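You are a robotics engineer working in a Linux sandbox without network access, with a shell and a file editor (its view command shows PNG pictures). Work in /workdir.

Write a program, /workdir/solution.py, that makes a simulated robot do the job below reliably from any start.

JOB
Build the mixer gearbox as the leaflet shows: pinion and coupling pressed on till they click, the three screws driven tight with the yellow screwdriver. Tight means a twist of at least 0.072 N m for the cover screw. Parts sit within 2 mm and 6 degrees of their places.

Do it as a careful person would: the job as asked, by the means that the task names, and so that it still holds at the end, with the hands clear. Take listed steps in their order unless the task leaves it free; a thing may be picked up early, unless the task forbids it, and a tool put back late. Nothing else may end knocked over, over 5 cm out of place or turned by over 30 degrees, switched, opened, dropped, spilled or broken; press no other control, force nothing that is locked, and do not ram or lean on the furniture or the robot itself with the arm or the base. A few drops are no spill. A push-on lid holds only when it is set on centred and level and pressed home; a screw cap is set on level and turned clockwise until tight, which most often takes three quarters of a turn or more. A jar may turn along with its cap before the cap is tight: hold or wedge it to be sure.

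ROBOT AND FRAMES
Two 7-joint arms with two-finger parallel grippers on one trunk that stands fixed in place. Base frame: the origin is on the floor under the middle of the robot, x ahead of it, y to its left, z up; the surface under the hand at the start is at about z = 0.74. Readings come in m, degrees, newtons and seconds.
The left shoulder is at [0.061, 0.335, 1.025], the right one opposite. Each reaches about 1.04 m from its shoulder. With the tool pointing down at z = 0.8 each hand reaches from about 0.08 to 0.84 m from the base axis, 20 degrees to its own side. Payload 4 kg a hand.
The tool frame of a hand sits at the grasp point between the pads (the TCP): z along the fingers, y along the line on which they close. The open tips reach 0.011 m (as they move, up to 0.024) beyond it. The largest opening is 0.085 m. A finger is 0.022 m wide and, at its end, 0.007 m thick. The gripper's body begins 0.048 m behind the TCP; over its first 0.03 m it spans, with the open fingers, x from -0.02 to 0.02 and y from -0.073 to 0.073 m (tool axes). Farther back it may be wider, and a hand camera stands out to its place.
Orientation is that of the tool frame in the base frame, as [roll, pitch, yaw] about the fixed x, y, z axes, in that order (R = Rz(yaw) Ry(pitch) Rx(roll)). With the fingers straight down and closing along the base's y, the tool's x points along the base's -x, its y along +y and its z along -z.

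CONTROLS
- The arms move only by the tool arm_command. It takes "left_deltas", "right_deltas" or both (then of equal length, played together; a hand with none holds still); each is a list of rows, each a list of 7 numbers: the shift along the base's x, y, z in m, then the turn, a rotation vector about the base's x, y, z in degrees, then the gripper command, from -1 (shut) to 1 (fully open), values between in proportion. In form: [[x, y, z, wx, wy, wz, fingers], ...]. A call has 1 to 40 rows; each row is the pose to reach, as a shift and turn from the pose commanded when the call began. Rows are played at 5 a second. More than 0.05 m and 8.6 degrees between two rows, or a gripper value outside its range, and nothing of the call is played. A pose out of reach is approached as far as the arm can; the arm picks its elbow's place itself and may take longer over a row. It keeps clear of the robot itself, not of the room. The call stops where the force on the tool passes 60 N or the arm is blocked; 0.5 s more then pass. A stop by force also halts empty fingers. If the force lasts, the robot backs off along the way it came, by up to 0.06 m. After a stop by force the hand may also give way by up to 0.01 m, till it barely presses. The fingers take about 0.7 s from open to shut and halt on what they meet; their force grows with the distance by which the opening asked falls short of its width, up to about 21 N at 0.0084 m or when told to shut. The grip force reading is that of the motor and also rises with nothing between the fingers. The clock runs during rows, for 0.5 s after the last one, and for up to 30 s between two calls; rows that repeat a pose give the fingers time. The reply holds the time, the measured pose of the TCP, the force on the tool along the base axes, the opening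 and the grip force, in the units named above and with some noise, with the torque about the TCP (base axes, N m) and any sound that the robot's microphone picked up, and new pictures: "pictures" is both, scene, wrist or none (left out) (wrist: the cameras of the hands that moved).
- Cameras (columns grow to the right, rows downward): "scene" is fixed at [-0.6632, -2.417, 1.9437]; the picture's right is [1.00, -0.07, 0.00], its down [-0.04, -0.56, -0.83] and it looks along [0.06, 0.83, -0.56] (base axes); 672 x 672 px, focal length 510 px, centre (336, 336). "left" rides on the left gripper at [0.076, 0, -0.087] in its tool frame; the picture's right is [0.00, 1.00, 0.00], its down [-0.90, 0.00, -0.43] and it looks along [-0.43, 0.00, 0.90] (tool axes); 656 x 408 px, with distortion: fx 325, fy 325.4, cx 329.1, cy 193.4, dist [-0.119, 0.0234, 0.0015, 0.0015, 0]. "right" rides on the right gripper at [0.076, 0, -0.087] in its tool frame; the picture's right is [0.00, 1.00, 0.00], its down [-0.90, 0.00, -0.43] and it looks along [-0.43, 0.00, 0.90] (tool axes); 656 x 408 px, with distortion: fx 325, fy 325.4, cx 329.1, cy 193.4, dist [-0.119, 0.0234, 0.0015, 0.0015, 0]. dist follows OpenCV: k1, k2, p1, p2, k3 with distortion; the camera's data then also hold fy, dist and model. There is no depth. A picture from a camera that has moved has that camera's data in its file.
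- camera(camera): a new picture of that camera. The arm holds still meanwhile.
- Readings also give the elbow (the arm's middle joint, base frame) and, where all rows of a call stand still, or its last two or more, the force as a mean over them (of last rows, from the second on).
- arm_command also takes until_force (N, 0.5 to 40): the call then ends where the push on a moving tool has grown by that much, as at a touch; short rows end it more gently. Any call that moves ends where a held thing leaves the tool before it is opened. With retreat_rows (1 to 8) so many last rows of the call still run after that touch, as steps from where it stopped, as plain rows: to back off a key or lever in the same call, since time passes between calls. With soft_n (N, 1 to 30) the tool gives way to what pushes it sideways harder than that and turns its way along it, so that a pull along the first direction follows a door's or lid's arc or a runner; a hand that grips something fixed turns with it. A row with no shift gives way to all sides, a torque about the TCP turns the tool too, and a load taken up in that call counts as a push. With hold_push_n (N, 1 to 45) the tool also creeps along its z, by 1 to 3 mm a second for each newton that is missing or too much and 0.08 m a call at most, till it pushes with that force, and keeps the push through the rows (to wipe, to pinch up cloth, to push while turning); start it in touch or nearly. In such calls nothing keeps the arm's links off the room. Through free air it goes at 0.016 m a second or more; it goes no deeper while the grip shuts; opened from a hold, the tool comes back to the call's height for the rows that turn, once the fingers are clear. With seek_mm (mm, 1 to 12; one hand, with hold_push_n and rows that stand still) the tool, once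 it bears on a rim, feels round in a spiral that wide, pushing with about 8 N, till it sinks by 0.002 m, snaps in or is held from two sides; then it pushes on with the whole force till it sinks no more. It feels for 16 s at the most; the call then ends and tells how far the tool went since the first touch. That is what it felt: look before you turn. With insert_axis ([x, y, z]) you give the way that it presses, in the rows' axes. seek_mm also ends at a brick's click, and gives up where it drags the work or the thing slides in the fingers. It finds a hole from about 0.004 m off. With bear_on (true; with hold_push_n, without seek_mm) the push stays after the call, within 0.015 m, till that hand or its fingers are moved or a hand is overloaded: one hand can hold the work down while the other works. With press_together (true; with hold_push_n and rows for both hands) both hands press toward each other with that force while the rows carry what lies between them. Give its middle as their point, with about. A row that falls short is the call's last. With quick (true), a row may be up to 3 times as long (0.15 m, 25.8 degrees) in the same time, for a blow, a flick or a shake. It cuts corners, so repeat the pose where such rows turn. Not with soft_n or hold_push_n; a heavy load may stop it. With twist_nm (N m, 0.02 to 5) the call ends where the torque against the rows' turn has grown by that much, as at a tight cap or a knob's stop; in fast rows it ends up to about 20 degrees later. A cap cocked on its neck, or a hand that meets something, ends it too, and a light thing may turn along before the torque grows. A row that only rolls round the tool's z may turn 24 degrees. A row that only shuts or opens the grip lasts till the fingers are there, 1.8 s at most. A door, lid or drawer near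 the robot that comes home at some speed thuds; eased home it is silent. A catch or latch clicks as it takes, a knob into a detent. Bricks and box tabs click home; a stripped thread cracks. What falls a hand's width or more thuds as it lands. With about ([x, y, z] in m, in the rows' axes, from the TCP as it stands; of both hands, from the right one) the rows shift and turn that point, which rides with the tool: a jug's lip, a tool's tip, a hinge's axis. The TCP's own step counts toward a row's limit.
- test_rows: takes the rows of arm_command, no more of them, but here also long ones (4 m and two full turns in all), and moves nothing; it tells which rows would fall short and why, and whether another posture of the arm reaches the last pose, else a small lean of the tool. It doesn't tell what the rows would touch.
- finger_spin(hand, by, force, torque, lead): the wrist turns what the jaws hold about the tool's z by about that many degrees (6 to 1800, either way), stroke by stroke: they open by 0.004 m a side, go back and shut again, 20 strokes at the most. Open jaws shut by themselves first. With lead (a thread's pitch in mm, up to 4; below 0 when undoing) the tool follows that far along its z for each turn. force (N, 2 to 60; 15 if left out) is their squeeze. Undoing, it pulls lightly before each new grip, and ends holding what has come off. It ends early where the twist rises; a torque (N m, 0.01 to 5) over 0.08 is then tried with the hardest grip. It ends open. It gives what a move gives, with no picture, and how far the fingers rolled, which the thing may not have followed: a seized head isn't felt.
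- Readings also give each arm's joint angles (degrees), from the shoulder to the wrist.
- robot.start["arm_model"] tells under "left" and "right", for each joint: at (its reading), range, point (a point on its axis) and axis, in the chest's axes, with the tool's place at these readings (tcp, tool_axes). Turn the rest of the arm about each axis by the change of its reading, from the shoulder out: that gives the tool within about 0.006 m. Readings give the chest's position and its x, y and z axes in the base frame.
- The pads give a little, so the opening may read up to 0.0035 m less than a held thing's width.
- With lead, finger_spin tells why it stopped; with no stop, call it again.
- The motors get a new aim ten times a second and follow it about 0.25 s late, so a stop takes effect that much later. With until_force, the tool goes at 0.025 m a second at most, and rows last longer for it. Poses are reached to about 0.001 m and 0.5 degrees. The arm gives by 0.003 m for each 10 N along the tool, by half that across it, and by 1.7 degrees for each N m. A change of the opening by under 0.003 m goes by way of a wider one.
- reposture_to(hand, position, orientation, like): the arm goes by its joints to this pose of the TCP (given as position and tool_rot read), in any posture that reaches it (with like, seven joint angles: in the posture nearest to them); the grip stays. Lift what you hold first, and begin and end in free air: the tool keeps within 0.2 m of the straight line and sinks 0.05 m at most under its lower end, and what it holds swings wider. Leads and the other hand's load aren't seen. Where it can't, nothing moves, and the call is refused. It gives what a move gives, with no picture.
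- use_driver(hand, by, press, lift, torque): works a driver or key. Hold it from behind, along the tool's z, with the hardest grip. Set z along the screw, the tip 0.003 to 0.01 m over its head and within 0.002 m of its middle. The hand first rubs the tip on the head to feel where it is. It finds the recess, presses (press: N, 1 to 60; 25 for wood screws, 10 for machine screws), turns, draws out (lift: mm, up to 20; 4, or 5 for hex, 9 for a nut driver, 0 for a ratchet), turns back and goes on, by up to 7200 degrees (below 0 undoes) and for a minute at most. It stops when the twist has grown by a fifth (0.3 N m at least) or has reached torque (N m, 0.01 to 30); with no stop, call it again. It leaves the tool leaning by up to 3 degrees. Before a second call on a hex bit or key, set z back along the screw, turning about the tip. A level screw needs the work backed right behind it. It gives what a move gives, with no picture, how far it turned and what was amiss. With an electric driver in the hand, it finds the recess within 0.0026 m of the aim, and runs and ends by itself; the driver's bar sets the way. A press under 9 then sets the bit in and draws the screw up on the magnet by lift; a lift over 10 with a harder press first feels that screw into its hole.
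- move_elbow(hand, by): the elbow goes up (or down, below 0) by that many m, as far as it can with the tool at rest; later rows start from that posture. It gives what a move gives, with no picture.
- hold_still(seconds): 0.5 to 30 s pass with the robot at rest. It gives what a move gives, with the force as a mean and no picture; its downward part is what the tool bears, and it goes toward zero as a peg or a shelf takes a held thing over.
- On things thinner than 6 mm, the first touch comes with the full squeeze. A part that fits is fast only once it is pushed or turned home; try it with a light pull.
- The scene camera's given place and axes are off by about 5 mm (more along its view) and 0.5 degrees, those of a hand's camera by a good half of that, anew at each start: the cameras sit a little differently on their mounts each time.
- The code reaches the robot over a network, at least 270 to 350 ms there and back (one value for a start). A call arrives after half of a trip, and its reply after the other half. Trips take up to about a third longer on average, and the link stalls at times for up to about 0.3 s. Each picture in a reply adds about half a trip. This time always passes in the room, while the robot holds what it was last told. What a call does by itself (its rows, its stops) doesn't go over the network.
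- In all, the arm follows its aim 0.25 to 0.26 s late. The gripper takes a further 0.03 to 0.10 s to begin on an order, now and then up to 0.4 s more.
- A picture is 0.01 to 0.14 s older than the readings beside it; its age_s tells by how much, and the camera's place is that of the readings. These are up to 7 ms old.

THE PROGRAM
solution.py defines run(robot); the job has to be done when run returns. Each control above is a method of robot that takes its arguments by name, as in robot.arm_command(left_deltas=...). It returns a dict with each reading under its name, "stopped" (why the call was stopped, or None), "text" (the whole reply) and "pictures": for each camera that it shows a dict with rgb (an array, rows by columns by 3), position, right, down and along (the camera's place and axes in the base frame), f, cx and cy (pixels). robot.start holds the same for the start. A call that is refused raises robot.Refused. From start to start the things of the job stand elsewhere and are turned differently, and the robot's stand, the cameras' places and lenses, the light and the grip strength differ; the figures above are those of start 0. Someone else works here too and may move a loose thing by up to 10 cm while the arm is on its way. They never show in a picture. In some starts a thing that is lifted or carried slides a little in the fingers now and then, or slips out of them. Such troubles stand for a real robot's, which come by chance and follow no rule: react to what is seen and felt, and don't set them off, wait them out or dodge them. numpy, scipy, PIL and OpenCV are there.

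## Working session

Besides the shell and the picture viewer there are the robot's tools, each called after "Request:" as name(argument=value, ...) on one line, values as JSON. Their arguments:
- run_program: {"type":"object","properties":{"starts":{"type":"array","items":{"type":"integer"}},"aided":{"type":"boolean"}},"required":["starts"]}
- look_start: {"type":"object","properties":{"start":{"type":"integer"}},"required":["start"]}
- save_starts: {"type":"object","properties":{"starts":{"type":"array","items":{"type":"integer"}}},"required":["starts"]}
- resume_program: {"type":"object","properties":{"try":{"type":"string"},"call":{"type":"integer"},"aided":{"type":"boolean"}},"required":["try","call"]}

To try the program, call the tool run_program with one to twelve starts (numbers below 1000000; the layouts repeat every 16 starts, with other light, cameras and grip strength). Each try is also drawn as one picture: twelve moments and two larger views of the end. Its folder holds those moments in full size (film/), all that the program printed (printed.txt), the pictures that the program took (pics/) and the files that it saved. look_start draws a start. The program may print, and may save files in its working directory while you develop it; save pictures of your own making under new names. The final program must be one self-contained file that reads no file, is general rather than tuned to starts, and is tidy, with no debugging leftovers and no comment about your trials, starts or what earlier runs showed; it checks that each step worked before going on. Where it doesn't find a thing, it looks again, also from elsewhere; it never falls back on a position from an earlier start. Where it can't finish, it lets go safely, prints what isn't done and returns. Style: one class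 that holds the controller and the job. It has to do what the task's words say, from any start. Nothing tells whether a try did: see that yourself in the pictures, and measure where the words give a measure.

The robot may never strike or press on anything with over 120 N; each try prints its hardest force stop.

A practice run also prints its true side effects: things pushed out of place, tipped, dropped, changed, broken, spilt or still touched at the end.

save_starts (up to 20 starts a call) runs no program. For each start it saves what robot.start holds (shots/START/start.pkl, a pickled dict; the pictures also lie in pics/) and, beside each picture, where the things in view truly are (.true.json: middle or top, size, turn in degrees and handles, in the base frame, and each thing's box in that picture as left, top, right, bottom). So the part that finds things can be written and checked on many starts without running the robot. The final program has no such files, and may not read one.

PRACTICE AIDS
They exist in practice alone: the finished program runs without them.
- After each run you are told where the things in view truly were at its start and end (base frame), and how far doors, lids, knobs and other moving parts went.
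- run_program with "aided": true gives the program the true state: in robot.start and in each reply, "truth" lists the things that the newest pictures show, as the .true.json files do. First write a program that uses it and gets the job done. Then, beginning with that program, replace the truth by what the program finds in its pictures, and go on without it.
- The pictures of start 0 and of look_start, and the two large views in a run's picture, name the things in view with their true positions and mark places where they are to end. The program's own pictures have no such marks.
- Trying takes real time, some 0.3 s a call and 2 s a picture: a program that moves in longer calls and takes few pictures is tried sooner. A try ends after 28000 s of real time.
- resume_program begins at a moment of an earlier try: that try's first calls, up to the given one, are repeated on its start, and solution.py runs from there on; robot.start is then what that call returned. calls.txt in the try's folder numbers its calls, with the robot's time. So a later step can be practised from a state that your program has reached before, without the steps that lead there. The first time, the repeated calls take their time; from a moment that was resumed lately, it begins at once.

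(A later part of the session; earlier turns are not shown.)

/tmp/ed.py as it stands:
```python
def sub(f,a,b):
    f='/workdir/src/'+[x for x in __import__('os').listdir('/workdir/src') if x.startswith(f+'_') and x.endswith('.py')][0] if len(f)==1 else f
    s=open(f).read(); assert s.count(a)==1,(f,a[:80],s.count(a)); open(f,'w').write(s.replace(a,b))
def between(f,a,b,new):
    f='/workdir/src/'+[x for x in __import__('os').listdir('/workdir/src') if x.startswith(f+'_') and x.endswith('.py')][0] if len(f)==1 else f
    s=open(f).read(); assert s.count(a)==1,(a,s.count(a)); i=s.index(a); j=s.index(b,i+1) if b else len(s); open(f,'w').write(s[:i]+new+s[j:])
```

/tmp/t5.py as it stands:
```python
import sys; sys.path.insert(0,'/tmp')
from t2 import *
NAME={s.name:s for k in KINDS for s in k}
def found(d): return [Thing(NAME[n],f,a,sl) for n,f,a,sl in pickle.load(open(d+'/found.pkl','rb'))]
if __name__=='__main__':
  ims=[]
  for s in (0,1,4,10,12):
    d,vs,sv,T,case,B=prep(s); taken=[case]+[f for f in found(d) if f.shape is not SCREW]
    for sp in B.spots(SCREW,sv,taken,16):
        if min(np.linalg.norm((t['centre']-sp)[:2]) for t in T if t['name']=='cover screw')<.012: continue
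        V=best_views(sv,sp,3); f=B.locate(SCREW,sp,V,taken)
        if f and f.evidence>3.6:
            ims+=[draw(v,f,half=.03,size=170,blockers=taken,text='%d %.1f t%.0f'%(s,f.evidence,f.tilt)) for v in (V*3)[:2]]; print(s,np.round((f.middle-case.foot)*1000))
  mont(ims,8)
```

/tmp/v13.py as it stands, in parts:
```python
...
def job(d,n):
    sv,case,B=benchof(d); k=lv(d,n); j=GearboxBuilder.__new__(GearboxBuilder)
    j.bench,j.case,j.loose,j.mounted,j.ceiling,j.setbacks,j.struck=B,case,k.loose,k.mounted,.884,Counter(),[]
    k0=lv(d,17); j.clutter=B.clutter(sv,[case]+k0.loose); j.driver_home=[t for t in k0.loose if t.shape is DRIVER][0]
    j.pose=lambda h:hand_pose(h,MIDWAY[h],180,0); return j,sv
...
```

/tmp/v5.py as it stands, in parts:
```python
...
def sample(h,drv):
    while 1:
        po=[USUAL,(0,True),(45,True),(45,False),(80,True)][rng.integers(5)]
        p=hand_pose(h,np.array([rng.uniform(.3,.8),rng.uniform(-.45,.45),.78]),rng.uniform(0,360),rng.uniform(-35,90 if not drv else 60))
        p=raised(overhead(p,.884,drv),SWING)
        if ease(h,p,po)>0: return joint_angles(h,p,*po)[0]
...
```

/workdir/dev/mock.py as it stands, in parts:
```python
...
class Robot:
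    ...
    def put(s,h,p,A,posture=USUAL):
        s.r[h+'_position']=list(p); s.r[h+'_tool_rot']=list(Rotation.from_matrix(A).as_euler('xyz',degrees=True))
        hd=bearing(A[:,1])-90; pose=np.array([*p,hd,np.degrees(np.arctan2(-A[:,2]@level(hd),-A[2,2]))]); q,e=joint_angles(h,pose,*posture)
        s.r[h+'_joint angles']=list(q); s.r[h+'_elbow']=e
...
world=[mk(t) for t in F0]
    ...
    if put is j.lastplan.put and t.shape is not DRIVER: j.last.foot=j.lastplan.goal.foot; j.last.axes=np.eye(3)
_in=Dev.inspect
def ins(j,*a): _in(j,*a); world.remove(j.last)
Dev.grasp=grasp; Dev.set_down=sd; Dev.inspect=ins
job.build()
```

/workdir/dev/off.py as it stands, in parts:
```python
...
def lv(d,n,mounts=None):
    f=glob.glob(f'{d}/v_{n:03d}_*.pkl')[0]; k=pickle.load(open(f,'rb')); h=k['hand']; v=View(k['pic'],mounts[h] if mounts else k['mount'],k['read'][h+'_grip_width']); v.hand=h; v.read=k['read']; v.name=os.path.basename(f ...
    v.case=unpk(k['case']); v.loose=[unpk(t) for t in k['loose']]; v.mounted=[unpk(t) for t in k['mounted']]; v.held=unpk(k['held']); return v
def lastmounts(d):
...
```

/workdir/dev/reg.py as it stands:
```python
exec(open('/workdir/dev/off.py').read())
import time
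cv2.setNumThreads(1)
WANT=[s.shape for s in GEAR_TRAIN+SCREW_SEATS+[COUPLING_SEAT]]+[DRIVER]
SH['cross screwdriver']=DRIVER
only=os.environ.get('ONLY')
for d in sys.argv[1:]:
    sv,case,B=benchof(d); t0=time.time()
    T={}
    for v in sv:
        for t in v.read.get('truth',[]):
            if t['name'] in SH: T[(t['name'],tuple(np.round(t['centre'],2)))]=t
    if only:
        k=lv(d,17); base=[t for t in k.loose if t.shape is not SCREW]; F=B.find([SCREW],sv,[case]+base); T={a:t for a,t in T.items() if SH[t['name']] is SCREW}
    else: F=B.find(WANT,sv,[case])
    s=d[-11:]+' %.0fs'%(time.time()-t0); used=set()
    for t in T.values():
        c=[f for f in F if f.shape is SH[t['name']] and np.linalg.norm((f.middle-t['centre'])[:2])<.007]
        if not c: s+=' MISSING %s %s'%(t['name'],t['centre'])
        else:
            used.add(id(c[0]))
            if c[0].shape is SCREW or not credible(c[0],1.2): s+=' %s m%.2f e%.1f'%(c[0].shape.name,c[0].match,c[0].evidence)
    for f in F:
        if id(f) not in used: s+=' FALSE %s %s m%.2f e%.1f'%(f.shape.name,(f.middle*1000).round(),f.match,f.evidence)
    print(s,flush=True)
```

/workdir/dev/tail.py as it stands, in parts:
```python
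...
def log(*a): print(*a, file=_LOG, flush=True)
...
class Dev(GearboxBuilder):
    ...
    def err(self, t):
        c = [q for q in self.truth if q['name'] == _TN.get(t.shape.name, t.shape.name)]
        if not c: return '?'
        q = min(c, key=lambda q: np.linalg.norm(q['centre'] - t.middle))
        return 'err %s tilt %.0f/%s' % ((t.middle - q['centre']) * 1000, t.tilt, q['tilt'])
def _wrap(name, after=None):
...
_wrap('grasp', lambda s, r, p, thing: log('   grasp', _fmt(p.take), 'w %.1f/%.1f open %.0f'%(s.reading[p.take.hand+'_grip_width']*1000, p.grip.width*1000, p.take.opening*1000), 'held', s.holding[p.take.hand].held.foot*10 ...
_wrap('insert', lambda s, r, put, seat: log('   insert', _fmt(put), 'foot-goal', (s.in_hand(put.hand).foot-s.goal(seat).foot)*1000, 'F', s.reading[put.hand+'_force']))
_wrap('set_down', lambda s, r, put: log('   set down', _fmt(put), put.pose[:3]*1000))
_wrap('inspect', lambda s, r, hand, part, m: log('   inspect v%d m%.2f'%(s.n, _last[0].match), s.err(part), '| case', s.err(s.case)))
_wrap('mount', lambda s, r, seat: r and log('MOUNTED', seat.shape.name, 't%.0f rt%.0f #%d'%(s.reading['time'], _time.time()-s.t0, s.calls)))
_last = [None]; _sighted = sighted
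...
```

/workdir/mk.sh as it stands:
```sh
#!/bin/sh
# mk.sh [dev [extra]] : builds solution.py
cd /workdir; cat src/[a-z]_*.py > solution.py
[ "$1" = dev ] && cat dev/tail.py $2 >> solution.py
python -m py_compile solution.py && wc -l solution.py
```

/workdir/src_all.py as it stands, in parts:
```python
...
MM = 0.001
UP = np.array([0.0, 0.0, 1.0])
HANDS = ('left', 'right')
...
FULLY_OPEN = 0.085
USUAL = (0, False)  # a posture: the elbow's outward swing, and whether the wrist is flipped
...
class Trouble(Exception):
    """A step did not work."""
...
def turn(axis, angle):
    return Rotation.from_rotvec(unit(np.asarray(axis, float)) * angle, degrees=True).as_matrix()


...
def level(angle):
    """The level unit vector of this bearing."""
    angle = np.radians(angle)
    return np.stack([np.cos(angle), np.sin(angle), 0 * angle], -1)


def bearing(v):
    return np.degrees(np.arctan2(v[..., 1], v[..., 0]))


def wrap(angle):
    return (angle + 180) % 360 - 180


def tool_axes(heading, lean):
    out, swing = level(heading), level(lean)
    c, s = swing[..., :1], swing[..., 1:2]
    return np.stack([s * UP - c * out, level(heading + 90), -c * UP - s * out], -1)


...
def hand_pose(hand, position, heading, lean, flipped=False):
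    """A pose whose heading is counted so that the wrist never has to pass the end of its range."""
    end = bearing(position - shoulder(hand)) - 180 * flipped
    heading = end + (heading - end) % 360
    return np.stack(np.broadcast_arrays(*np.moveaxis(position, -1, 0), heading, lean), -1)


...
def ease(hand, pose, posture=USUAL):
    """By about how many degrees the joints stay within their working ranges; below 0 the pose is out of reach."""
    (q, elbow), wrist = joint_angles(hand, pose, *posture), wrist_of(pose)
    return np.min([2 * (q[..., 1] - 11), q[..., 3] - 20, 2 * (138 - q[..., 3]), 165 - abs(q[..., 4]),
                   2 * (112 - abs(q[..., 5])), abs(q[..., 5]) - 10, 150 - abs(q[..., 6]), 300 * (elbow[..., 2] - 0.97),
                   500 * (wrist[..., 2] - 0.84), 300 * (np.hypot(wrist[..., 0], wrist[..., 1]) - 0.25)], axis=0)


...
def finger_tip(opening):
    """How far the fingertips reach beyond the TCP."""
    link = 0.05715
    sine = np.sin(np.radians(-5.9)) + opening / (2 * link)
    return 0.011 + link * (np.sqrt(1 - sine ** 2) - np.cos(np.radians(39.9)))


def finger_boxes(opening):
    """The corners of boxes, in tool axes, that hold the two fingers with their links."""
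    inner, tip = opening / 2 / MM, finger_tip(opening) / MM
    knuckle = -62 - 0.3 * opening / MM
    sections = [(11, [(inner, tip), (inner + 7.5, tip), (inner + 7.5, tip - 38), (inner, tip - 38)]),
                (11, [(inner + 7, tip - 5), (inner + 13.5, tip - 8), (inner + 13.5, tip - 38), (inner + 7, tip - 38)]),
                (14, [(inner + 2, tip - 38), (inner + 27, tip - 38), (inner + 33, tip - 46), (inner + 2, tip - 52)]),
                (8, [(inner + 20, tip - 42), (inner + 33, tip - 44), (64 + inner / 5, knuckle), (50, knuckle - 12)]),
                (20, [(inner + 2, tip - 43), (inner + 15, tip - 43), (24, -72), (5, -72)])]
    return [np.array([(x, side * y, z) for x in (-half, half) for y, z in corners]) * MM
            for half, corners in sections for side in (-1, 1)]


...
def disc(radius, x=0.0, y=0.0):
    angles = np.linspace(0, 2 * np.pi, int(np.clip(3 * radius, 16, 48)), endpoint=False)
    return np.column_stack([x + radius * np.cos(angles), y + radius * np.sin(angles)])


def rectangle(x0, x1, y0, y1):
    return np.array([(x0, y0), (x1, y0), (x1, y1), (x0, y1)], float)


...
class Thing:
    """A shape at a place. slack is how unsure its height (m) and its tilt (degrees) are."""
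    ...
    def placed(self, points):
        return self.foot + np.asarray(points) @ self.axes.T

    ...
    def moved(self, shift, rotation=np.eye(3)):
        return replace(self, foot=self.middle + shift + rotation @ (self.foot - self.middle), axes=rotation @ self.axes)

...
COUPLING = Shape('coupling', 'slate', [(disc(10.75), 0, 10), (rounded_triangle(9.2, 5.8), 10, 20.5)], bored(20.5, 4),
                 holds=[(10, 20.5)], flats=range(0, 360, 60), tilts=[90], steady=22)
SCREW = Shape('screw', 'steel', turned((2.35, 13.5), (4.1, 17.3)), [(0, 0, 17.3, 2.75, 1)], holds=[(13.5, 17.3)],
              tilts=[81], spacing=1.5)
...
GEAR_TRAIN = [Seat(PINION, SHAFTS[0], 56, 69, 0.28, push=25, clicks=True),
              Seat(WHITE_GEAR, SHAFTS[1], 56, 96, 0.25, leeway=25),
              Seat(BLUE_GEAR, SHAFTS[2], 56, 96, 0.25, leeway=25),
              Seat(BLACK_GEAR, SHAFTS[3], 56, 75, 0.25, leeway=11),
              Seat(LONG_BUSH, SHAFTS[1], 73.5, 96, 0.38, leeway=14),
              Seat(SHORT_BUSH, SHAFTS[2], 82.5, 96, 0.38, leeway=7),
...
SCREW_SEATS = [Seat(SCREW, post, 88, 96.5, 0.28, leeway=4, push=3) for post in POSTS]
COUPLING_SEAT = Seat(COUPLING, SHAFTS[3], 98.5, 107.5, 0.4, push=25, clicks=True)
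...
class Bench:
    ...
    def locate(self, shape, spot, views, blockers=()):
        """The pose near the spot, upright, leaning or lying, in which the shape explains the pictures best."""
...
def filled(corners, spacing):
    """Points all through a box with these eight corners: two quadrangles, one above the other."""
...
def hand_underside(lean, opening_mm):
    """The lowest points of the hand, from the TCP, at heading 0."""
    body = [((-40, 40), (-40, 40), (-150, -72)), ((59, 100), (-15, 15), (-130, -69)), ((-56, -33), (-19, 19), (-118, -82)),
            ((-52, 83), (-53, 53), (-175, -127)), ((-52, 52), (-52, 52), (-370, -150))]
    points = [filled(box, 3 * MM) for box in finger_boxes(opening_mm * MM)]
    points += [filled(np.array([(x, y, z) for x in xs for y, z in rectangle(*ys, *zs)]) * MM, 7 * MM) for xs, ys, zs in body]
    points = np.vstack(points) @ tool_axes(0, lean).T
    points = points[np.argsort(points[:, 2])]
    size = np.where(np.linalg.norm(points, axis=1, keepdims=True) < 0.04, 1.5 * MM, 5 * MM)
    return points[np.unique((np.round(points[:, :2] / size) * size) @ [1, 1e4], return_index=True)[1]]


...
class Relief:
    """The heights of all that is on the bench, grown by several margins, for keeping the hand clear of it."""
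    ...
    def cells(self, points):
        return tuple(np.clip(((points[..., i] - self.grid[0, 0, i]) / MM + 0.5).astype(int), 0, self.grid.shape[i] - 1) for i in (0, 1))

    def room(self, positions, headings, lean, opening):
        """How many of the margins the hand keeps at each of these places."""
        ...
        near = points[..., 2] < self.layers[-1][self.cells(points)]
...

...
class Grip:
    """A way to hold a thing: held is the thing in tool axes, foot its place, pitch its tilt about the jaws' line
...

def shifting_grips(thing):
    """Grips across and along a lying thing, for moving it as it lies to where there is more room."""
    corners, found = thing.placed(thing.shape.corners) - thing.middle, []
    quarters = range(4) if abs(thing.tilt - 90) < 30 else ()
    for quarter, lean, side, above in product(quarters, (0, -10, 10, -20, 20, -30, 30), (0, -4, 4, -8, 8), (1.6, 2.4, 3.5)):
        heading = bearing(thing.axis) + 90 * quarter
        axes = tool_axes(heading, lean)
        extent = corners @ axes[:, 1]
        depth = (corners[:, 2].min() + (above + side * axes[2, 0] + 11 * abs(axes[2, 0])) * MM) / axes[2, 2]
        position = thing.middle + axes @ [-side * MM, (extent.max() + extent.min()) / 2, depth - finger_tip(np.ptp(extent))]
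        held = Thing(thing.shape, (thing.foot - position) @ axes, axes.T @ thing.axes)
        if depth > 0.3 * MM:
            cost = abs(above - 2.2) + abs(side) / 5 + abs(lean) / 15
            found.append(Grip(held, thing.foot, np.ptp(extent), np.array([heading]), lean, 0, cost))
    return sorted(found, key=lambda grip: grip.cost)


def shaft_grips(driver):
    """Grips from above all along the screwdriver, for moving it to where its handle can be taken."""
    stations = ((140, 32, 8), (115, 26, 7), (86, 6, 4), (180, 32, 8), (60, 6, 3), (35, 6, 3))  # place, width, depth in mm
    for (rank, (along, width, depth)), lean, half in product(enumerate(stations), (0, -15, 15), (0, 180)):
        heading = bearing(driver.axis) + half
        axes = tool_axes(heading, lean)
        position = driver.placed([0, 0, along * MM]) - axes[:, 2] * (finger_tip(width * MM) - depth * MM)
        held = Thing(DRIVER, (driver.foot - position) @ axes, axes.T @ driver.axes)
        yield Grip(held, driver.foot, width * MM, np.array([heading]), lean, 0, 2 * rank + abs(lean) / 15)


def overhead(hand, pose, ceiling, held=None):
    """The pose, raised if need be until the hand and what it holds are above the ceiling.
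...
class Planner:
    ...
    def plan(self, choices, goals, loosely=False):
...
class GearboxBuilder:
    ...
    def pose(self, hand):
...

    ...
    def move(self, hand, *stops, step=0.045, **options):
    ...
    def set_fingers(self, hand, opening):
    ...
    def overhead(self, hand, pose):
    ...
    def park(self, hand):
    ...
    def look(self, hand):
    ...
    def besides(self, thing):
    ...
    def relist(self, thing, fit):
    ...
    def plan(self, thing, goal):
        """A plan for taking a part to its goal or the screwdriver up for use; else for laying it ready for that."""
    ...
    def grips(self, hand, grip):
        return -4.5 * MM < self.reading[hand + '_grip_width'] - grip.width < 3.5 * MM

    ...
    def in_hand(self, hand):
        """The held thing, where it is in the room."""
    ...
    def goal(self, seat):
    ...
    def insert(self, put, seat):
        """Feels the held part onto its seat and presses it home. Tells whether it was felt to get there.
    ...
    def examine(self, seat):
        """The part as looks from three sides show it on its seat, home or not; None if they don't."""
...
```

View /tmp/a.png

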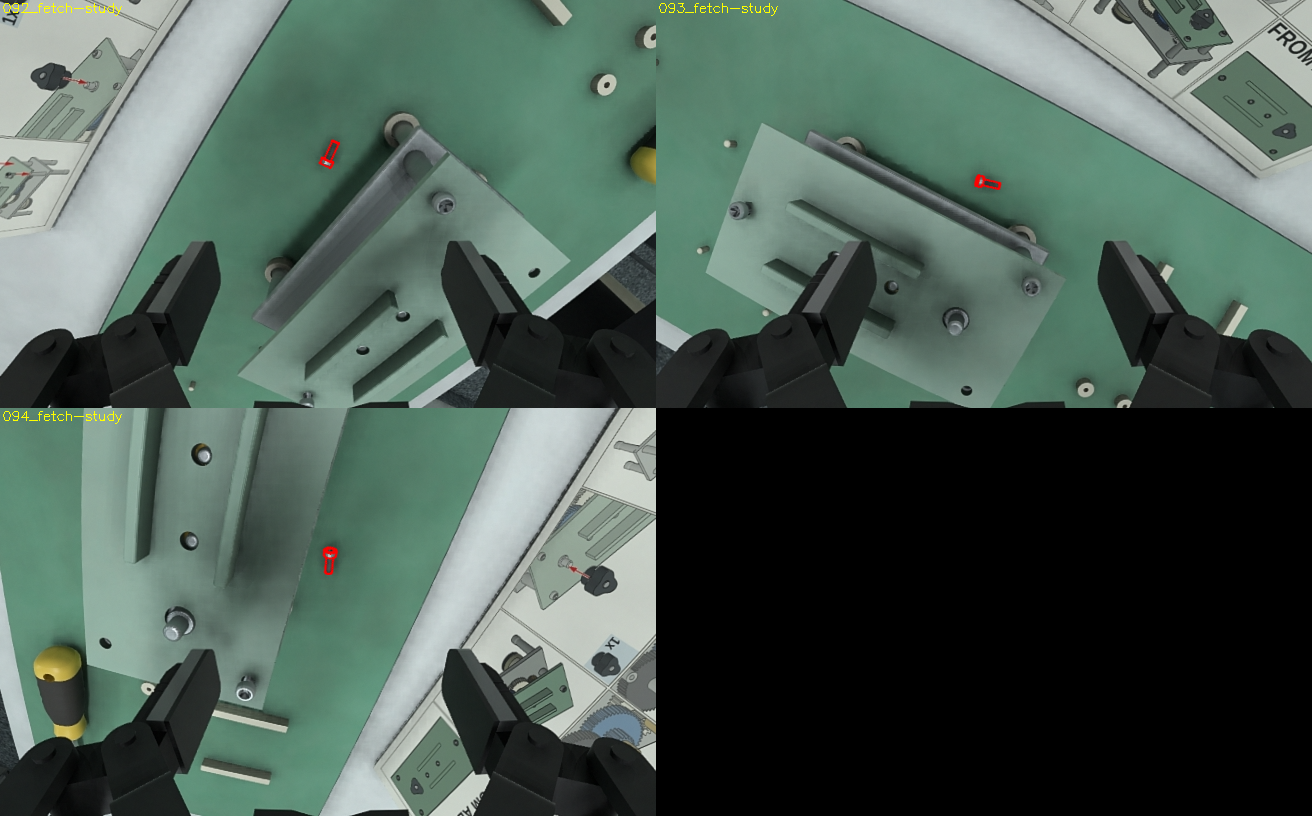

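```bash
cd /workdir; python - <<'E'
exec(open('/tmp/ed.py').read())
sub('f',"body = [((-40, 40), (-40, 40), (-150, -72)),","body = [((-39, 39), (-39, 39), (-150, -78)),")
sub('a',"(24, -72), (5, -72)]","(24, -78), (5, -78)]")
E
cat > /tmp/v14.py <<'E'
exec(open('/tmp/v13.py').read().split("if __name__")[0])
cv2.setNumThreads(1)
d=sys.argv[1]
j,sv=job(d,17); j.clutter=np.zeros((0,3)); j.mounted=[j.goal(s) for s in GEAR_TRAIN+SCREW_SEATS[:2]]; print(j.case.foot)
def lying(shape,p,h):
    t=Thing(shape,p,turn(UP,h)@turn([0,1,0],shape.tilts[0])); t=t.moved(p-t.middle); return t.moved(UP*(j.bench.top-t.placed(shape.corners)[:,2].min()))
for name,mk in (('screw up',lambda p:Thing(SCREW,p,np.eye(3))),('screw 0',lambda p:lying(SCREW,p,0)),('screw 45',lambda p:lying(SCREW,p,45)),('screw 90',lambda p:lying(SCREW,p,90)),('coupling',lambda p:Thing(COUPLING,p,turn(UP,20))),('coupling ly45',lambda p:lying(COUPLING,p,45))):
    s=name
    for side,base,dirn in (('far',(45,0),(1,0)),('near',(-45,0),(-1,0)),('end',(0,-85),(0,-1))):
        for gap in (6,10,14,18,22,26,32,40,50,60):
            p=np.array([*j.case.foot[:2]+(np.array(base)+gap*np.array(dirn))*MM,j.bench.top]); t=mk(p); j.loose=[t]
            try: j.plan(t,j.goal(SCREW_SEATS[2] if t.shape is SCREW else COUPLING_SEAT)); break
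            except Crowded: pass
        s+=' %s %d'%(side,gap)
    print(s,flush=True)
E
cat /tmp/r1.txt /tmp/r2.txt | grep -v "^025_start\(1\|2[0-8]\)" | tail -9; pgrep -f reg.py; python /tmp/v13.py; (OMP_NUM_THREADS=1 python /tmp/v14.py runs/025_start20 > /tmp/z1.txt 2>&1 &); (OMP_NUM_THREADS=1 python /tmp/v14.py runs/025_start22 > /tmp/z2.txt 2>&1 &) ; sleep 200; cat /tmp/z1.txt /tmp/z2.txt
```

```text
024_start11 44s screw m0.41 e5.0 screw m0.50 e6.7 screw m0.46 e6.2 FALSE screw [ 706. -235.  758.] m0.27 e2.6
024_start12 40s short bush m0.31 e3.9 MISSING brass pinion [0.438, 0.024, 0.747] screw m0.24 e2.4 coupling m0.34 e6.0 screwdriver m0.32 e9.1 screw m0.30 e3.4 screw m0.38 e4.8 FALSE screw [438.  23. 744.] m0.27 e2.5
024_start14 50s screw m0.47 e6.2 screw m0.47 e6.3 screw m0.39 e4.6
024_start15 49s screw m0.47 e5.9 screw m0.49 e6.6 screw m0.41 e4.4 FALSE screw [ 762. -419.  757.] m0.35 e2.5
/024_start2 42s screw m0.45 e5.5 screw m0.50 e6.6 screw m0.41 e5.3 FALSE screw [ 711. -307.  758.] m0.33 e2.9
/024_start4 37s screw m0.49 e6.7 screw m0.40 e4.4 screw m0.39 e4.9
/024_start7 53s screw m0.48 e6.6 screw m0.46 e5.9 screw m0.49 e6.7
/024_start8 51s screw m0.41 e5.3 screw m0.39 e4.9 screw m0.46 e6.1
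/024_start9 67s screw m0.44 e5.8 screw m0.46 e6.1 screw m0.32 e3.6
8296
[ 0.5313 -0.0473  0.7661] [0.0807 0.9945 0.0662]
('right', array([  0.526,  -0.118,   0.782,  85.36 , -15.   ]), (0, False), 'w6', array([  0.459,  -0.336,   0.782,  89.452, -15.   ]), array([ 0.4594, -0.2651,  0.7661])) 1.9980721473693848
[ 0.0619 -0.0323  0.0042] [-0.2082  0.9523  0.223 ]
there is no way to grip the screw 4.368413209915161
[0.5905 0.0003 0.7545]
screw up far 10 near 6 end 6
screw 0 far 10 near 18 end 18
screw 45 far 50 near 26 end 26
[ 0.6894 -0.0997  0.7542]
screw up far 18 near 6 end 6
screw 0 far 40 near 18 end 18
screw 45 far 60 near 32 end 26
```

```bash
cd /workdir; pkill -f v14.py; python - <<'E'
exec(open('/tmp/ed.py').read())
between('f','    body = [((-39, 39)','    points = points[np.argsort','''    mountings = [((59, 100), (-15, 15), (-130, -69)), ((-56, -33), (-19, 19), (-118, -82)),
                 ((-52, 83), (-53, 53), (-175, -127)), ((-52, 52), (-52, 52), (-370, -150))]
    points = [filled(box, 3 * MM) for box in finger_boxes(opening_mm * MM)]
    points += [filled(np.array([(x, y, z) for x in xs for y, z in rectangle(*ys, *zs)]) * MM, 7 * MM) for xs, ys, zs in mountings]
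    points += [np.insert(disc(radius), 2, z, axis=1) * MM for radius in (39, 32, 25, 18) for z in np.arange(-150, -77, 6)]
    points = np.vstack(points) @ tool_axes(0, lean).T
''')
between('f','def shifting_grips(thing):','def shaft_grips(','''def shifting_grips(thing):
    """Grips from all sides on a lying thing, for moving it as it lies to where there is more room."""
    corners, found = thing.placed(thing.shape.corners) - thing.middle, []
    asides = range(0, 360, 30) if abs(thing.tilt - 90) < 30 else ()
    for aside, lean, side, above in product(asides, (0, -10, 10, -20, 20), (0, -4, 4, -8, 8), (1.6, 2.4, 3.5)):
        heading = bearing(thing.axis) + aside
        axes = tool_axes(heading, lean)
        extent = corners @ axes[:, 1]
        width = min(np.ptp(extent), 2 * thing.shape.radius) if aside % 90 else np.ptp(extent)
        depth = (corners[:, 2].min() + (above + side * axes[2, 0] + 11 * abs(axes[2, 0])) * MM) / axes[2, 2]
        position = thing.middle + axes @ [-side * MM, (extent.max() + extent.min()) / 2, depth - finger_tip(width)]
        held = Thing(thing.shape, (thing.foot - position) @ axes, axes.T @ thing.axes)
        if depth > 0.3 * MM:
            cost = abs(above - 2.2) + abs(side) / 5 + abs(lean) / 15 + 4 * (aside % 90 > 0)
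            found.append(Grip(held, thing.foot, width, np.array([heading]), lean, 0, cost, (np.ptp(extent) - width) / 2))
    return sorted(found, key=lambda grip: grip.cost)


''')
sub('g',"- grip.width < 3.5 * MM","- grip.width < 3.5 * MM + 2 * grip.skew")
E
tail -8 /tmp/r1.txt | tail -3; tail -4 /tmp/r2.txt; python /tmp/v13.py; (OMP_NUM_THREADS=1 python /tmp/v14.py runs/025_start20 > /tmp/z1.txt 2>&1 &); (OMP_NUM_THREADS=1 python /tmp/v14.py runs/025_start22 > /tmp/z2.txt 2>&1 &) ; sleep 240; cat /tmp/z1.txt /tmp/z2.txt
```

```text
025_start28 44s screw m0.44 e5.6 screw m0.46 e6.1 screw m0.38 e4.9
025_start29 49s screw m0.55 e7.6 screw m0.40 e5.1 screw m0.45 e6.0
025_start31 60s screw m0.42 e5.1 screw m0.48 e6.5 screw m0.41 e4.3
022_start13 51s screw m0.52 e7.1 screw m0.30 e3.5 screw m0.35 e4.3
/022_start3 70s screw m0.47 e6.2 screw m0.42 e5.3 screw m0.43 e5.8
/022_start5 83s screw m0.46 e5.2 screw m0.49 e6.5 screw m0.38 e4.5
/023_start6 111s screw m0.28 e2.9 screw m0.44 e5.8 screw m0.49 e6.1
[ 0.5313 -0.0473  0.7661] [0.0807 0.9945 0.0662]
('right', array([ 0.526, -0.112,  0.783, 85.36 ,  0.   ]), (0, False), 'w6', array([ 0.459, -0.33 ,  0.783, 89.452,  0.   ]), array([ 0.4594, -0.2651,  0.7661])) 1.8421604633331299
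[ 0.0619 -0.0323  0.0042] [-0.2082  0.9523  0.223 ]
there is no way to grip the screw 4.239766359329224
[0.5905 0.0003 0.7545]
screw up far 10 near 6 end 6
screw 0 far 10 near 18 end 14
screw 45 far 32 near 26 end 22
screw 90 far 26 near 18 end 14
[ 0.6894 -0.0997  0.7542]
screw up far 18 near 6 end 6
screw 0 far 40 near 18 end 14
screw 45 far 50 near 26 end 22
screw 90 far 50 near 18 end 14
coupling far 22 near 10 end 14
```

```bash
cd /workdir; pkill -f v14.py; cat > /tmp/v15.py <<'E'
exec(open('/tmp/v13.py').read().split("if __name__")[0])
j,sv=job('/workdir/runs/025_start20',94); m=lastmounts('/workdir/runs/025_start20'); s2=[lv('/workdir/runs/025_start20',i,m) for i in (92,93,94)]
t=[t for t in j.loose if t.shape is SCREW][0]; t=j.relist(t,j.bench.locate(SCREW,t.middle,s2,j.besides(t))); print(t.middle-j.case.foot,t.axis, t.placed(t.shape.corners)[:,2].min()-j.bench.top)
R=Relief(j.bench,j.besides(t),j.clutter); seen={}
for g in shifting_grips(t):
    pos=g.foot-tool_axes(g.headings,g.lean)@g.held.foot
    P=pos[0]+hand_underside(round(g.lean),round(g.width/MM+6))@np.stack([level(g.headings[0]),level(g.headings[0]+90),UP])
    gap=P[:,2]-R.layers[0][R.cells(P)]; i=gap.argmin()
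    e=[[round(float(ease(h,p,USUAL)[0])) for p in (hand_pose(h,pos,g.headings,g.lean),overhead(h,hand_pose(h,pos,g.headings,g.lean),.884,g.held))] for h in HANDS]
    key=(round(g.headings[0])%360,g.lean)
    if gap[i]>seen.get(key,(-1,))[0]: seen[key]=(round(gap[i],4),((P[i]-pos[0])@tool_axes(g.headings[0],g.lean)*1000).round(),e)
print('\n'.join(f'{k} {v}' for k,v in sorted(seen.items()) if v[0]>-.012))
E
python /tmp/v15.py
```

```text
[ 0.0619 -0.0323  0.0042] [-0.2082  0.9523  0.223 ] -7.584286168982324e-06
```

```bash
cd /workdir; sed -i 's/if v\[0\]>-.012/if 1/; s/^print(.\\n/print(len(shifting_grips(t)));&/' /tmp/v15.py; python /tmp/v15.py | head -70
```

```text
[ 0.0619 -0.0323  0.0042] [-0.2082  0.9523  0.223 ] -7.584286168982324e-06
348
(12, -20) (np.float64(-0.0687), array([11., 23., -4.]), [[34, 28], [-3, -8]])
(12, -10) (np.float64(-0.0578), array([ 14.,  23., -14.]), [[21, 19], [-12, -13]])
(12, 0) (np.float64(-0.0506), array([ 20.,  23., -19.]), [[13, 1], [-15, -15]])
(12, 10) (np.float64(-0.0478), array([ 20.,  21., -19.]), [[-20, -20], [-16, -16]])
(12, 20) (np.float64(-0.0891), array([ 6., 20., 24.]), [[-20, -20], [-20, -20]])
(42, -20) (np.float64(-0.0875), array([11., 21., 16.]), [[26, 17], [-2, -7]])
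(42, -10) (np.float64(-0.0871), array([11., 21., 16.]), [[22, 10], [-11, -12]])
(42, 0) (np.float64(-0.0559), array([ 14.,  18., -14.]), [[15, -1], [-15, -15]])
(42, 10) (np.float64(-0.092), array([11., 15., 24.]), [[6, -20], [-16, -15]])
(42, 20) (np.float64(-0.0903), array([ 3., 15., 24.]), [[-15, -20], [-20, -20]])
(72, -20) (np.float64(-0.0893), array([11., 16., 18.]), [[-8, -20], [33, 31]])
(72, -10) (np.float64(-0.0891), array([11., 16., 18.]), [[9, -14], [24, 21]])
(72, 0) (np.float64(-0.0879), array([11., 16., 18.]), [[17, 3], [15, 15]])
(72, 10) (np.float64(-0.0921), array([ 6., 15., 24.]), [[22, 10], [11, 1]])
(72, 20) (np.float64(-0.0912), array([ 0., 14., 24.]), [[25, 15], [-20, -20]])
(102, -20) (np.float64(-0.0893), array([-5., 14., 24.]), [[-20, -20], [37, 29]])
(102, -10) (np.float64(-0.0879), array([11., 20., 16.]), [[-20, -20], [34, 25]])
(102, 0) (np.float64(-0.0869), array([-3., 18., 17.]), [[13, 1], [30, 20]])
(102, 10) (np.float64(-0.0889), array([-11.,  18.,  17.]), [[31, 21], [24, 13]])
(102, 20) (np.float64(-0.0893), array([-11.,  16.,  18.]), [[38, 36], [15, 2]])
(132, -20) (np.float64(-0.0903), array([-3., 14., 24.]), [[-20, -20], [14, 1]])
(132, -10) (np.float64(-0.0916), array([-8., 15., 24.]), [[-20, -20], [23, 11]])
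(132, 0) (np.float64(-0.0859), array([-11.,  20.,  16.]), [[12, 5], [29, 18]])
(132, 10) (np.float64(-0.0871), array([-11.,  21.,  16.]), [[36, 26], [34, 24]])
(132, 20) (np.float64(-0.0875), array([-11.,  20.,  16.]), [[24, 40], [37, 29]])
(162, -20) (np.float64(-0.0893), array([-6., 15., 24.]), [[-20, -20], [-20, -20]])
(162, -10) (np.float64(-0.054), array([-14.,  34., -14.]), [[-20, -20], [10, -1]])
(162, 0) (np.float64(-0.0511), array([-14.,  38., -19.]), [[12, 6], [27, 16]])
(162, 10) (np.float64(-0.0581), array([-14.,  18., -14.]), [[36, 27], [41, 33]])
(162, 20) (np.float64(-0.069), array([-11.,  18.,  -3.]), [[24, 40], [32, 45]])
(192, -20) (np.float64(-0.0891), array([ -6., -20.,  24.]), [[-20, -20], [-20, -20]])
(192, -10) (np.float64(-0.0478), array([-20., -27., -19.]), [[-20, -20], [0, -4]])
(192, 0) (np.float64(-0.0506), array([-20., -27., -19.]), [[13, 1], [27, 15]])
(192, 10) (np.float64(-0.0578), array([-14., -39., -14.]), [[31, 21], [38, 38]])
(192, 20) (np.float64(-0.0687), array([-11., -23.,  -4.]), [[37, 36], [19, 36]])
(222, -20) (np.float64(-0.0903), array([ -3., -15.,  24.]), [[-15, -20], [-20, -20]])
(222, -10) (np.float64(-0.092), array([-11., -15.,  24.]), [[6, -20], [0, -4]])
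(222, 0) (np.float64(-0.0559), array([  0., -34., -14.]), [[15, -1], [27, 15]])
(222, 10) (np.float64(-0.0871), array([-11., -21.,  16.]), [[22, 10], [38, 38]])
(222, 20) (np.float64(-0.0875), array([-11., -21.,  16.]), [[26, 17], [19, 36]])
(252, -20) (np.float64(-0.0912), array([  0., -14.,  24.]), [[25, 15], [-20, -20]])
(252, -10) (np.float64(-0.0921), array([ -6., -15.,  24.]), [[22, 10], [12, 1]])
(252, 0) (np.float64(-0.0879), array([-11., -16.,  18.]), [[17, 3], [28, 17]])
(252, 10) (np.float64(-0.0891), array([-11., -16.,  18.]), [[9, -14], [42, 33]])
(252, 20) (np.float64(-0.0893), array([-11., -16.,  18.]), [[-8, -20], [33, 45]])
(282, -20) (np.float64(-0.0893), array([ 11., -16.,  18.]), [[36, 30], [15, 2]])
(282, -10) (np.float64(-0.0889), array([ 11., -18.,  17.]), [[23, 20], [24, 13]])
(282, 0) (np.float64(-0.0869), array([ 11., -18.,  17.]), [[13, 1], [30, 20]])
(282, 10) (np.float64(-0.0879), array([-11., -20.,  16.]), [[-20, -20], [34, 25]])
(282, 20) (np.float64(-0.0893), array([  5., -14.,  24.]), [[-20, -20], [37, 29]])
(312, -20) (np.float64(-0.0875), array([ 11., -20.,  16.]), [[-3, -7], [37, 29]])
(312, -10) (np.float64(-0.0871), array([ 11., -20.,  16.]), [[-11, -12], [34, 24]])
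(312, 0) (np.float64(-0.0859), array([ 11., -20.,  16.]), [[-14, -14], [29, 18]])
(312, 10) (np.float64(-0.0916), array([  8., -15.,  24.]), [[-20, -20], [23, 11]])
(312, 20) (np.float64(-0.0903), array([  3., -14.,  24.]), [[-20, -20], [14, 1]])
(342, -20) (np.float64(-0.069), array([ 11., -18.,  -3.]), [[-6, -10], [32, 31]])
(342, -10) (np.float64(-0.0581), array([ 14., -34., -14.]), [[-13, -14], [23, 20]])
(342, 0) (np.float64(-0.0511), array([ 14., -38., -19.]), [[-16, -16], [14, 14]])
(342, 10) (np.float64(-0.054), array([ 14., -34., -14.]), [[-20, -20], [10, -1]])
(342, 20) (np.float64(-0.0893), array([  6., -15.,  24.]), [[-20, -20], [-20, -20]])
```

```bash
cd /workdir; python - <<'E'
exec(open('/tmp/ed.py').read())
sub('f',"asides = range(0, 360, 30) if","asides = range(0, 360, 15) if")
E
python /tmp/v13.py;  (OMP_NUM_THREADS=1 python /tmp/v14.py runs/025_start20 > /tmp/z1.txt 2>&1 &); (OMP_NUM_THREADS=1 python /tmp/v14.py runs/025_start22 > /tmp/z2.txt 2>&1 &) ; sleep 300; cat /tmp/z1.txt /tmp/z2.txt
```

```text
[ 0.5313 -0.0473  0.7661] [0.0807 0.9945 0.0662]
('right', array([ 0.526, -0.112,  0.783, 85.36 ,  0.   ]), (0, False), 'w6', array([ 0.459, -0.33 ,  0.783, 89.452,  0.   ]), array([ 0.4594, -0.2651,  0.7661])) 2.874009847640991
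[ 0.0619 -0.0323  0.0042] [-0.2082  0.9523  0.223 ]
('right', array([  0.66 ,  -0.032,   0.782, 177.335,   0.   ]), (0, False), 'w8', array([  0.466,   0.01 ,   0.782, 240.   ,   0.   ]), array([0.4702, 0.0003, 0.7632])) 6.520948648452759
[0.5905 0.0003 0.7545]
screw up far 10 near 6 end 6
screw 0 far 10 near 18 end 14
screw 45 far 26 near 18 end 14
screw 90 far 26 near 18 end 14
[ 0.6894 -0.0997  0.7542]
screw up far 18 near 6 end 6
screw 0 far 40 near 18 end 14
screw 45 far 50 near 18 end 14
screw 90 far 50 near 18 end 14
```

```bash
cd /workdir; pkill -f v14.py; python - <<'E'
exec(open('/tmp/ed.py').read())
f='/workdir/dev/tail.py'
between(f,"_wrap('inspect'","_wrap('mount'","""_wrap('glimpse', lambda s, r, hand, seat: log('   glimpse v%d m%.2f'%(s.n, _last[0].match), r, s.err(s.goal(seat)), '| case', s.err(s.case)))
_fos = fit_on_seat; _seatfit = [None]
def fit_on_seat(*a):
    _seatfit[0] = _fos(*a); return _seatfit[0]
_wrap('examine', lambda s, r, seat: log('   examine v%d %s m%.2f e%.1f'%(s.n, seat.shape.name, _seatfit[0].match, _seatfit[0].evidence), bool(r), 'fit-goal', (_seatfit[0].middle - s.goal(seat).middle) * 1000, 'goal-truth', s.err(s.goal(seat))))
_wrap('press_afresh', lambda s, r, *a: log('   pressed afresh'))
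""")
sub(f,"'F', s.reading[put.hand+'_force']))","'F', s.reading[put.hand+'_force'], r))")
E
cat > dev/x2.py <<'E'

# practice: deliberate drops and looks at empty and filled seats; no driving
import random
Dev.ATTEMPTS = 7
_ALL = GEAR_TRAIN + SCREW_SEATS + [COUPLING_SEAT]
_DROPS = random.sample(_ALL + ['driver'], 3); _PROBED = []
def _drop(s, hand, end, name):
    f = random.uniform(0.35, 1.0); a = s.overhead(hand, s.pose(hand)); b = s.overhead(hand, end); b[3] = a[3] + wrap(b[3] - a[3]) if s.posture[hand] != USUAL else b[3]
    s.park(HANDS[hand == 'left']); s.move(hand, a, a + f * (b - a))
    log('DROP', name, 'f%.2f'%f, (s.in_hand(hand).middle - s.case.foot) * 1000)
    s.set_fingers(hand, min(s.holding[hand].width + 0.012, FULLY_OPEN)); s.set_fingers(hand, 0); s.look(hand)
    raise Trouble('dropped on purpose')
_ins = Dev.insert
def _insert(s, put, seat):
    if seat in _DROPS:
        _DROPS.remove(seat); _drop(s, put.hand, put.pose, seat.shape.name)
    return _ins(s, put, seat)
Dev.insert = _insert
def _drive(s, hand, screw, hold):
    if 'driver' in _DROPS:
        _DROPS.remove('driver'); end = s.pose(hand); end[:2] += (screw.foot - s.in_hand(hand).middle)[:2]; _drop(s, hand, end, 'driver')
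Dev.drive = _drive
_mnt = Dev.mount
def _mount(s, seat):
    if seat not in _PROBED and PROBE:
        _PROBED.append(seat); log('PROBE empty'); s.examine(seat)
    r = _mnt(s, seat)
    if r and PROBE:
        log('PROBE full'); last = s.mounted.pop(); s.examine(seat); s.mounted.append(last)
    return r
Dev.mount = _mount
PROBE = random.random() < 0.5
_ts = Dev.take_stock
def _take(s, *a, **k):
    _ts(s, *a, **k)
    T = {}
    for q in s.seen_truth.values():
        if abs(q['centre'][0] - s.case.foot[0]) < .1 and abs(q['centre'][1] - s.case.foot[1]) < .14 and q['name'] not in ('gear case', 'green work board') and not any(np.linalg.norm(m.middle - q['centre']) < .003 for m in s.mounted):
            log('   near case:', q['name'], (q['centre'] - s.case.foot) * 1000, 'tilt', q['tilt'])
Dev.take_stock = _take
Dev.seen_truth = property(lambda s: dict(enumerate(s.truth)))
E
python - <<'E'
import re
s=open('/workdir/dev/mock.py').read()
s=s.replace("_in=Dev.inspect\ndef ins(j,*a): _in(j,*a); world.remove(j.last)\nDev.grasp=grasp; Dev.set_down=sd; Dev.inspect=ins","_in=Dev.mount\ndef ins(j,*a):\n    r=_in(j,*a)\n    if r and j.last in world: world.remove(j.last)\n    return r\nDev.grasp=grasp; Dev.set_down=sd; Dev.mount=ins\n_fos=lambda g,*a:replace(g,match=.6*(random.random()>.5),evidence=9)")
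open('/workdir/dev/mock.py','w').write(s)
E
./mk.sh dev dev/x2.py; timeout 550 python dev/mock.py 6 2>&1 | tail -20; grep -v "^     #" /tmp/mock/log.txt | cut -c1-170 | tail -50
```

```text
2002 solution.py
Trouble: dropped on purpose.
Trouble: dropped on purpose.
Trouble: the white gear is not in the fingers as it should be.
Trouble: the blue gear is not in the fingers as it should be.
Trouble: dropped on purpose.
Trouble: the fingers did not close on the long bush.
Trouble: the screwdriver is not in the fingers as it should be.
The gearbox is built.
PROBE empty
   examine v172 screw m0.60 e9.0 True fit-goal [0. 0. 0.] goal-truth ?
   seen v173 screw m0.60 e9.0 ?
   grasp l228/30 w 8.2/8.2 open 22 held [-11.7   0.   35.6] plan [-11.7   0.   35.6] q [ 60  41   0  78  34  50 -80]
   insert l210/29 foot-goal [  0.    0.  -49.5] F [-0.1, 0.8, 0.5] True
   glimpse v174 m0.60 True ? | case ?
MOUNTED screw t0 rt91 #579
PROBE full
   examine v177 screw m0.00 e9.0 False fit-goal [0. 0. 0.] goal-truth ?
PROBE empty
   examine v180 screw m0.00 e9.0 False fit-goal [0. 0. 0.] goal-truth ?
   seen v181 screw m0.60 e9.0 ?
   grasp r244/5 w 8.2/8.2 open 22 held [-1.3 -0.  36.6] plan [-1.3 -0.  36.6] q [23 35  0 82 -5 61 69]
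   insert r216/4 foot-goal [ -0.    0.  -49.5] F [-0.2, -0.3, 0.7] True
   glimpse v182 m0.60 True ? | case ?
MOUNTED screw t0 rt94 #616
PROBE full
   examine v185 screw m0.00 e9.0 False fit-goal [0. 0. 0.] goal-truth ?
PROBE empty
   examine v188 screw m0.60 e9.0 True fit-goal [0. 0. 0.] goal-truth ?
   seen v189 screw m0.60 e9.0 ?
   grasp r79/0 w 8.2/8.2 open 22 held [ 0.  -0.  35.7] plan [ 0.  -0.  35.7] q [  11   54    0   44    0   82 -101]
   insert r74/0 foot-goal [  0.    0.  -49.5] F [-0.2, -0.3, 0.7] True
   glimpse v190 m0.00 False ? | case ?
   examine v193 screw m0.60 e9.0 True fit-goal [0. 0. 0.] goal-truth ?
MOUNTED screw t0 rt96 #663
PROBE full
   examine v196 screw m0.60 e9.0 True fit-goal [0. 0. 0.] goal-truth ?
stock river(-130,-265)t86_9 pling(-183,-205)9
  ?? refused reposture_to was refused: no [ 16  29   0  81   9  46 -21] [  30   48    0   74 -134  -94   47]
  ?? refused reposture_to was refused: no [ 16  29   0  81   9  46 -21] [-20  14 -20  72   9  46 -21]
  ?? refused reposture_to was refused: no [-48  16 -40  73  45 -12 -36] [-20  14 -20  72 -98 -59  30]
   swung high True
   seen v205 screwdriver m0.60 e9.0 ?
   width 0.0/33.0
  !! grasp #691 v205: the screwdriver is not in the fingers as it should be
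   set down r85/56(0, True) [ 560.1 -299.8  777.9]
stock river(-130,-265)t86_9 pling(-183,-205)9
   seen v214 screwdriver m0.60 e9.0 ?
   grasp r85/56(0, True) w 33.0/33.0 open 47 held [ 76.8  -0.  147.9] plan [ 76.8  -0.  147.9] q [  30   53    0   76 -134  -89   42]
   set down r85/56(0, True) [ 560.1 -299.8  777.9]
PROBE empty
   examine v217 coupling m0.00 e9.0 False fit-goal [0. 0. 0.] goal-truth ?
stock river(-130,-265)t86_9 pling(-183,-205)9
   seen v226 coupling m0.60 e9.0 ?
   grasp r185/0 w 25.4/25.4 open 39 held [ 0.  -2.3 32.6] plan [ 0.  -2.3 32.6] q [ 4 26  0 98  0 56  6]
   insert r163/0 foot-goal [  0.   0. -49.] F [-0.2, -0.3, 0.7] True
MOUNTED coupling t0 rt102 #755
PROBE full
   examine v229 coupling m0.60 e9.0 True fit-goal [0. 0. 0.] goal-truth ?
```

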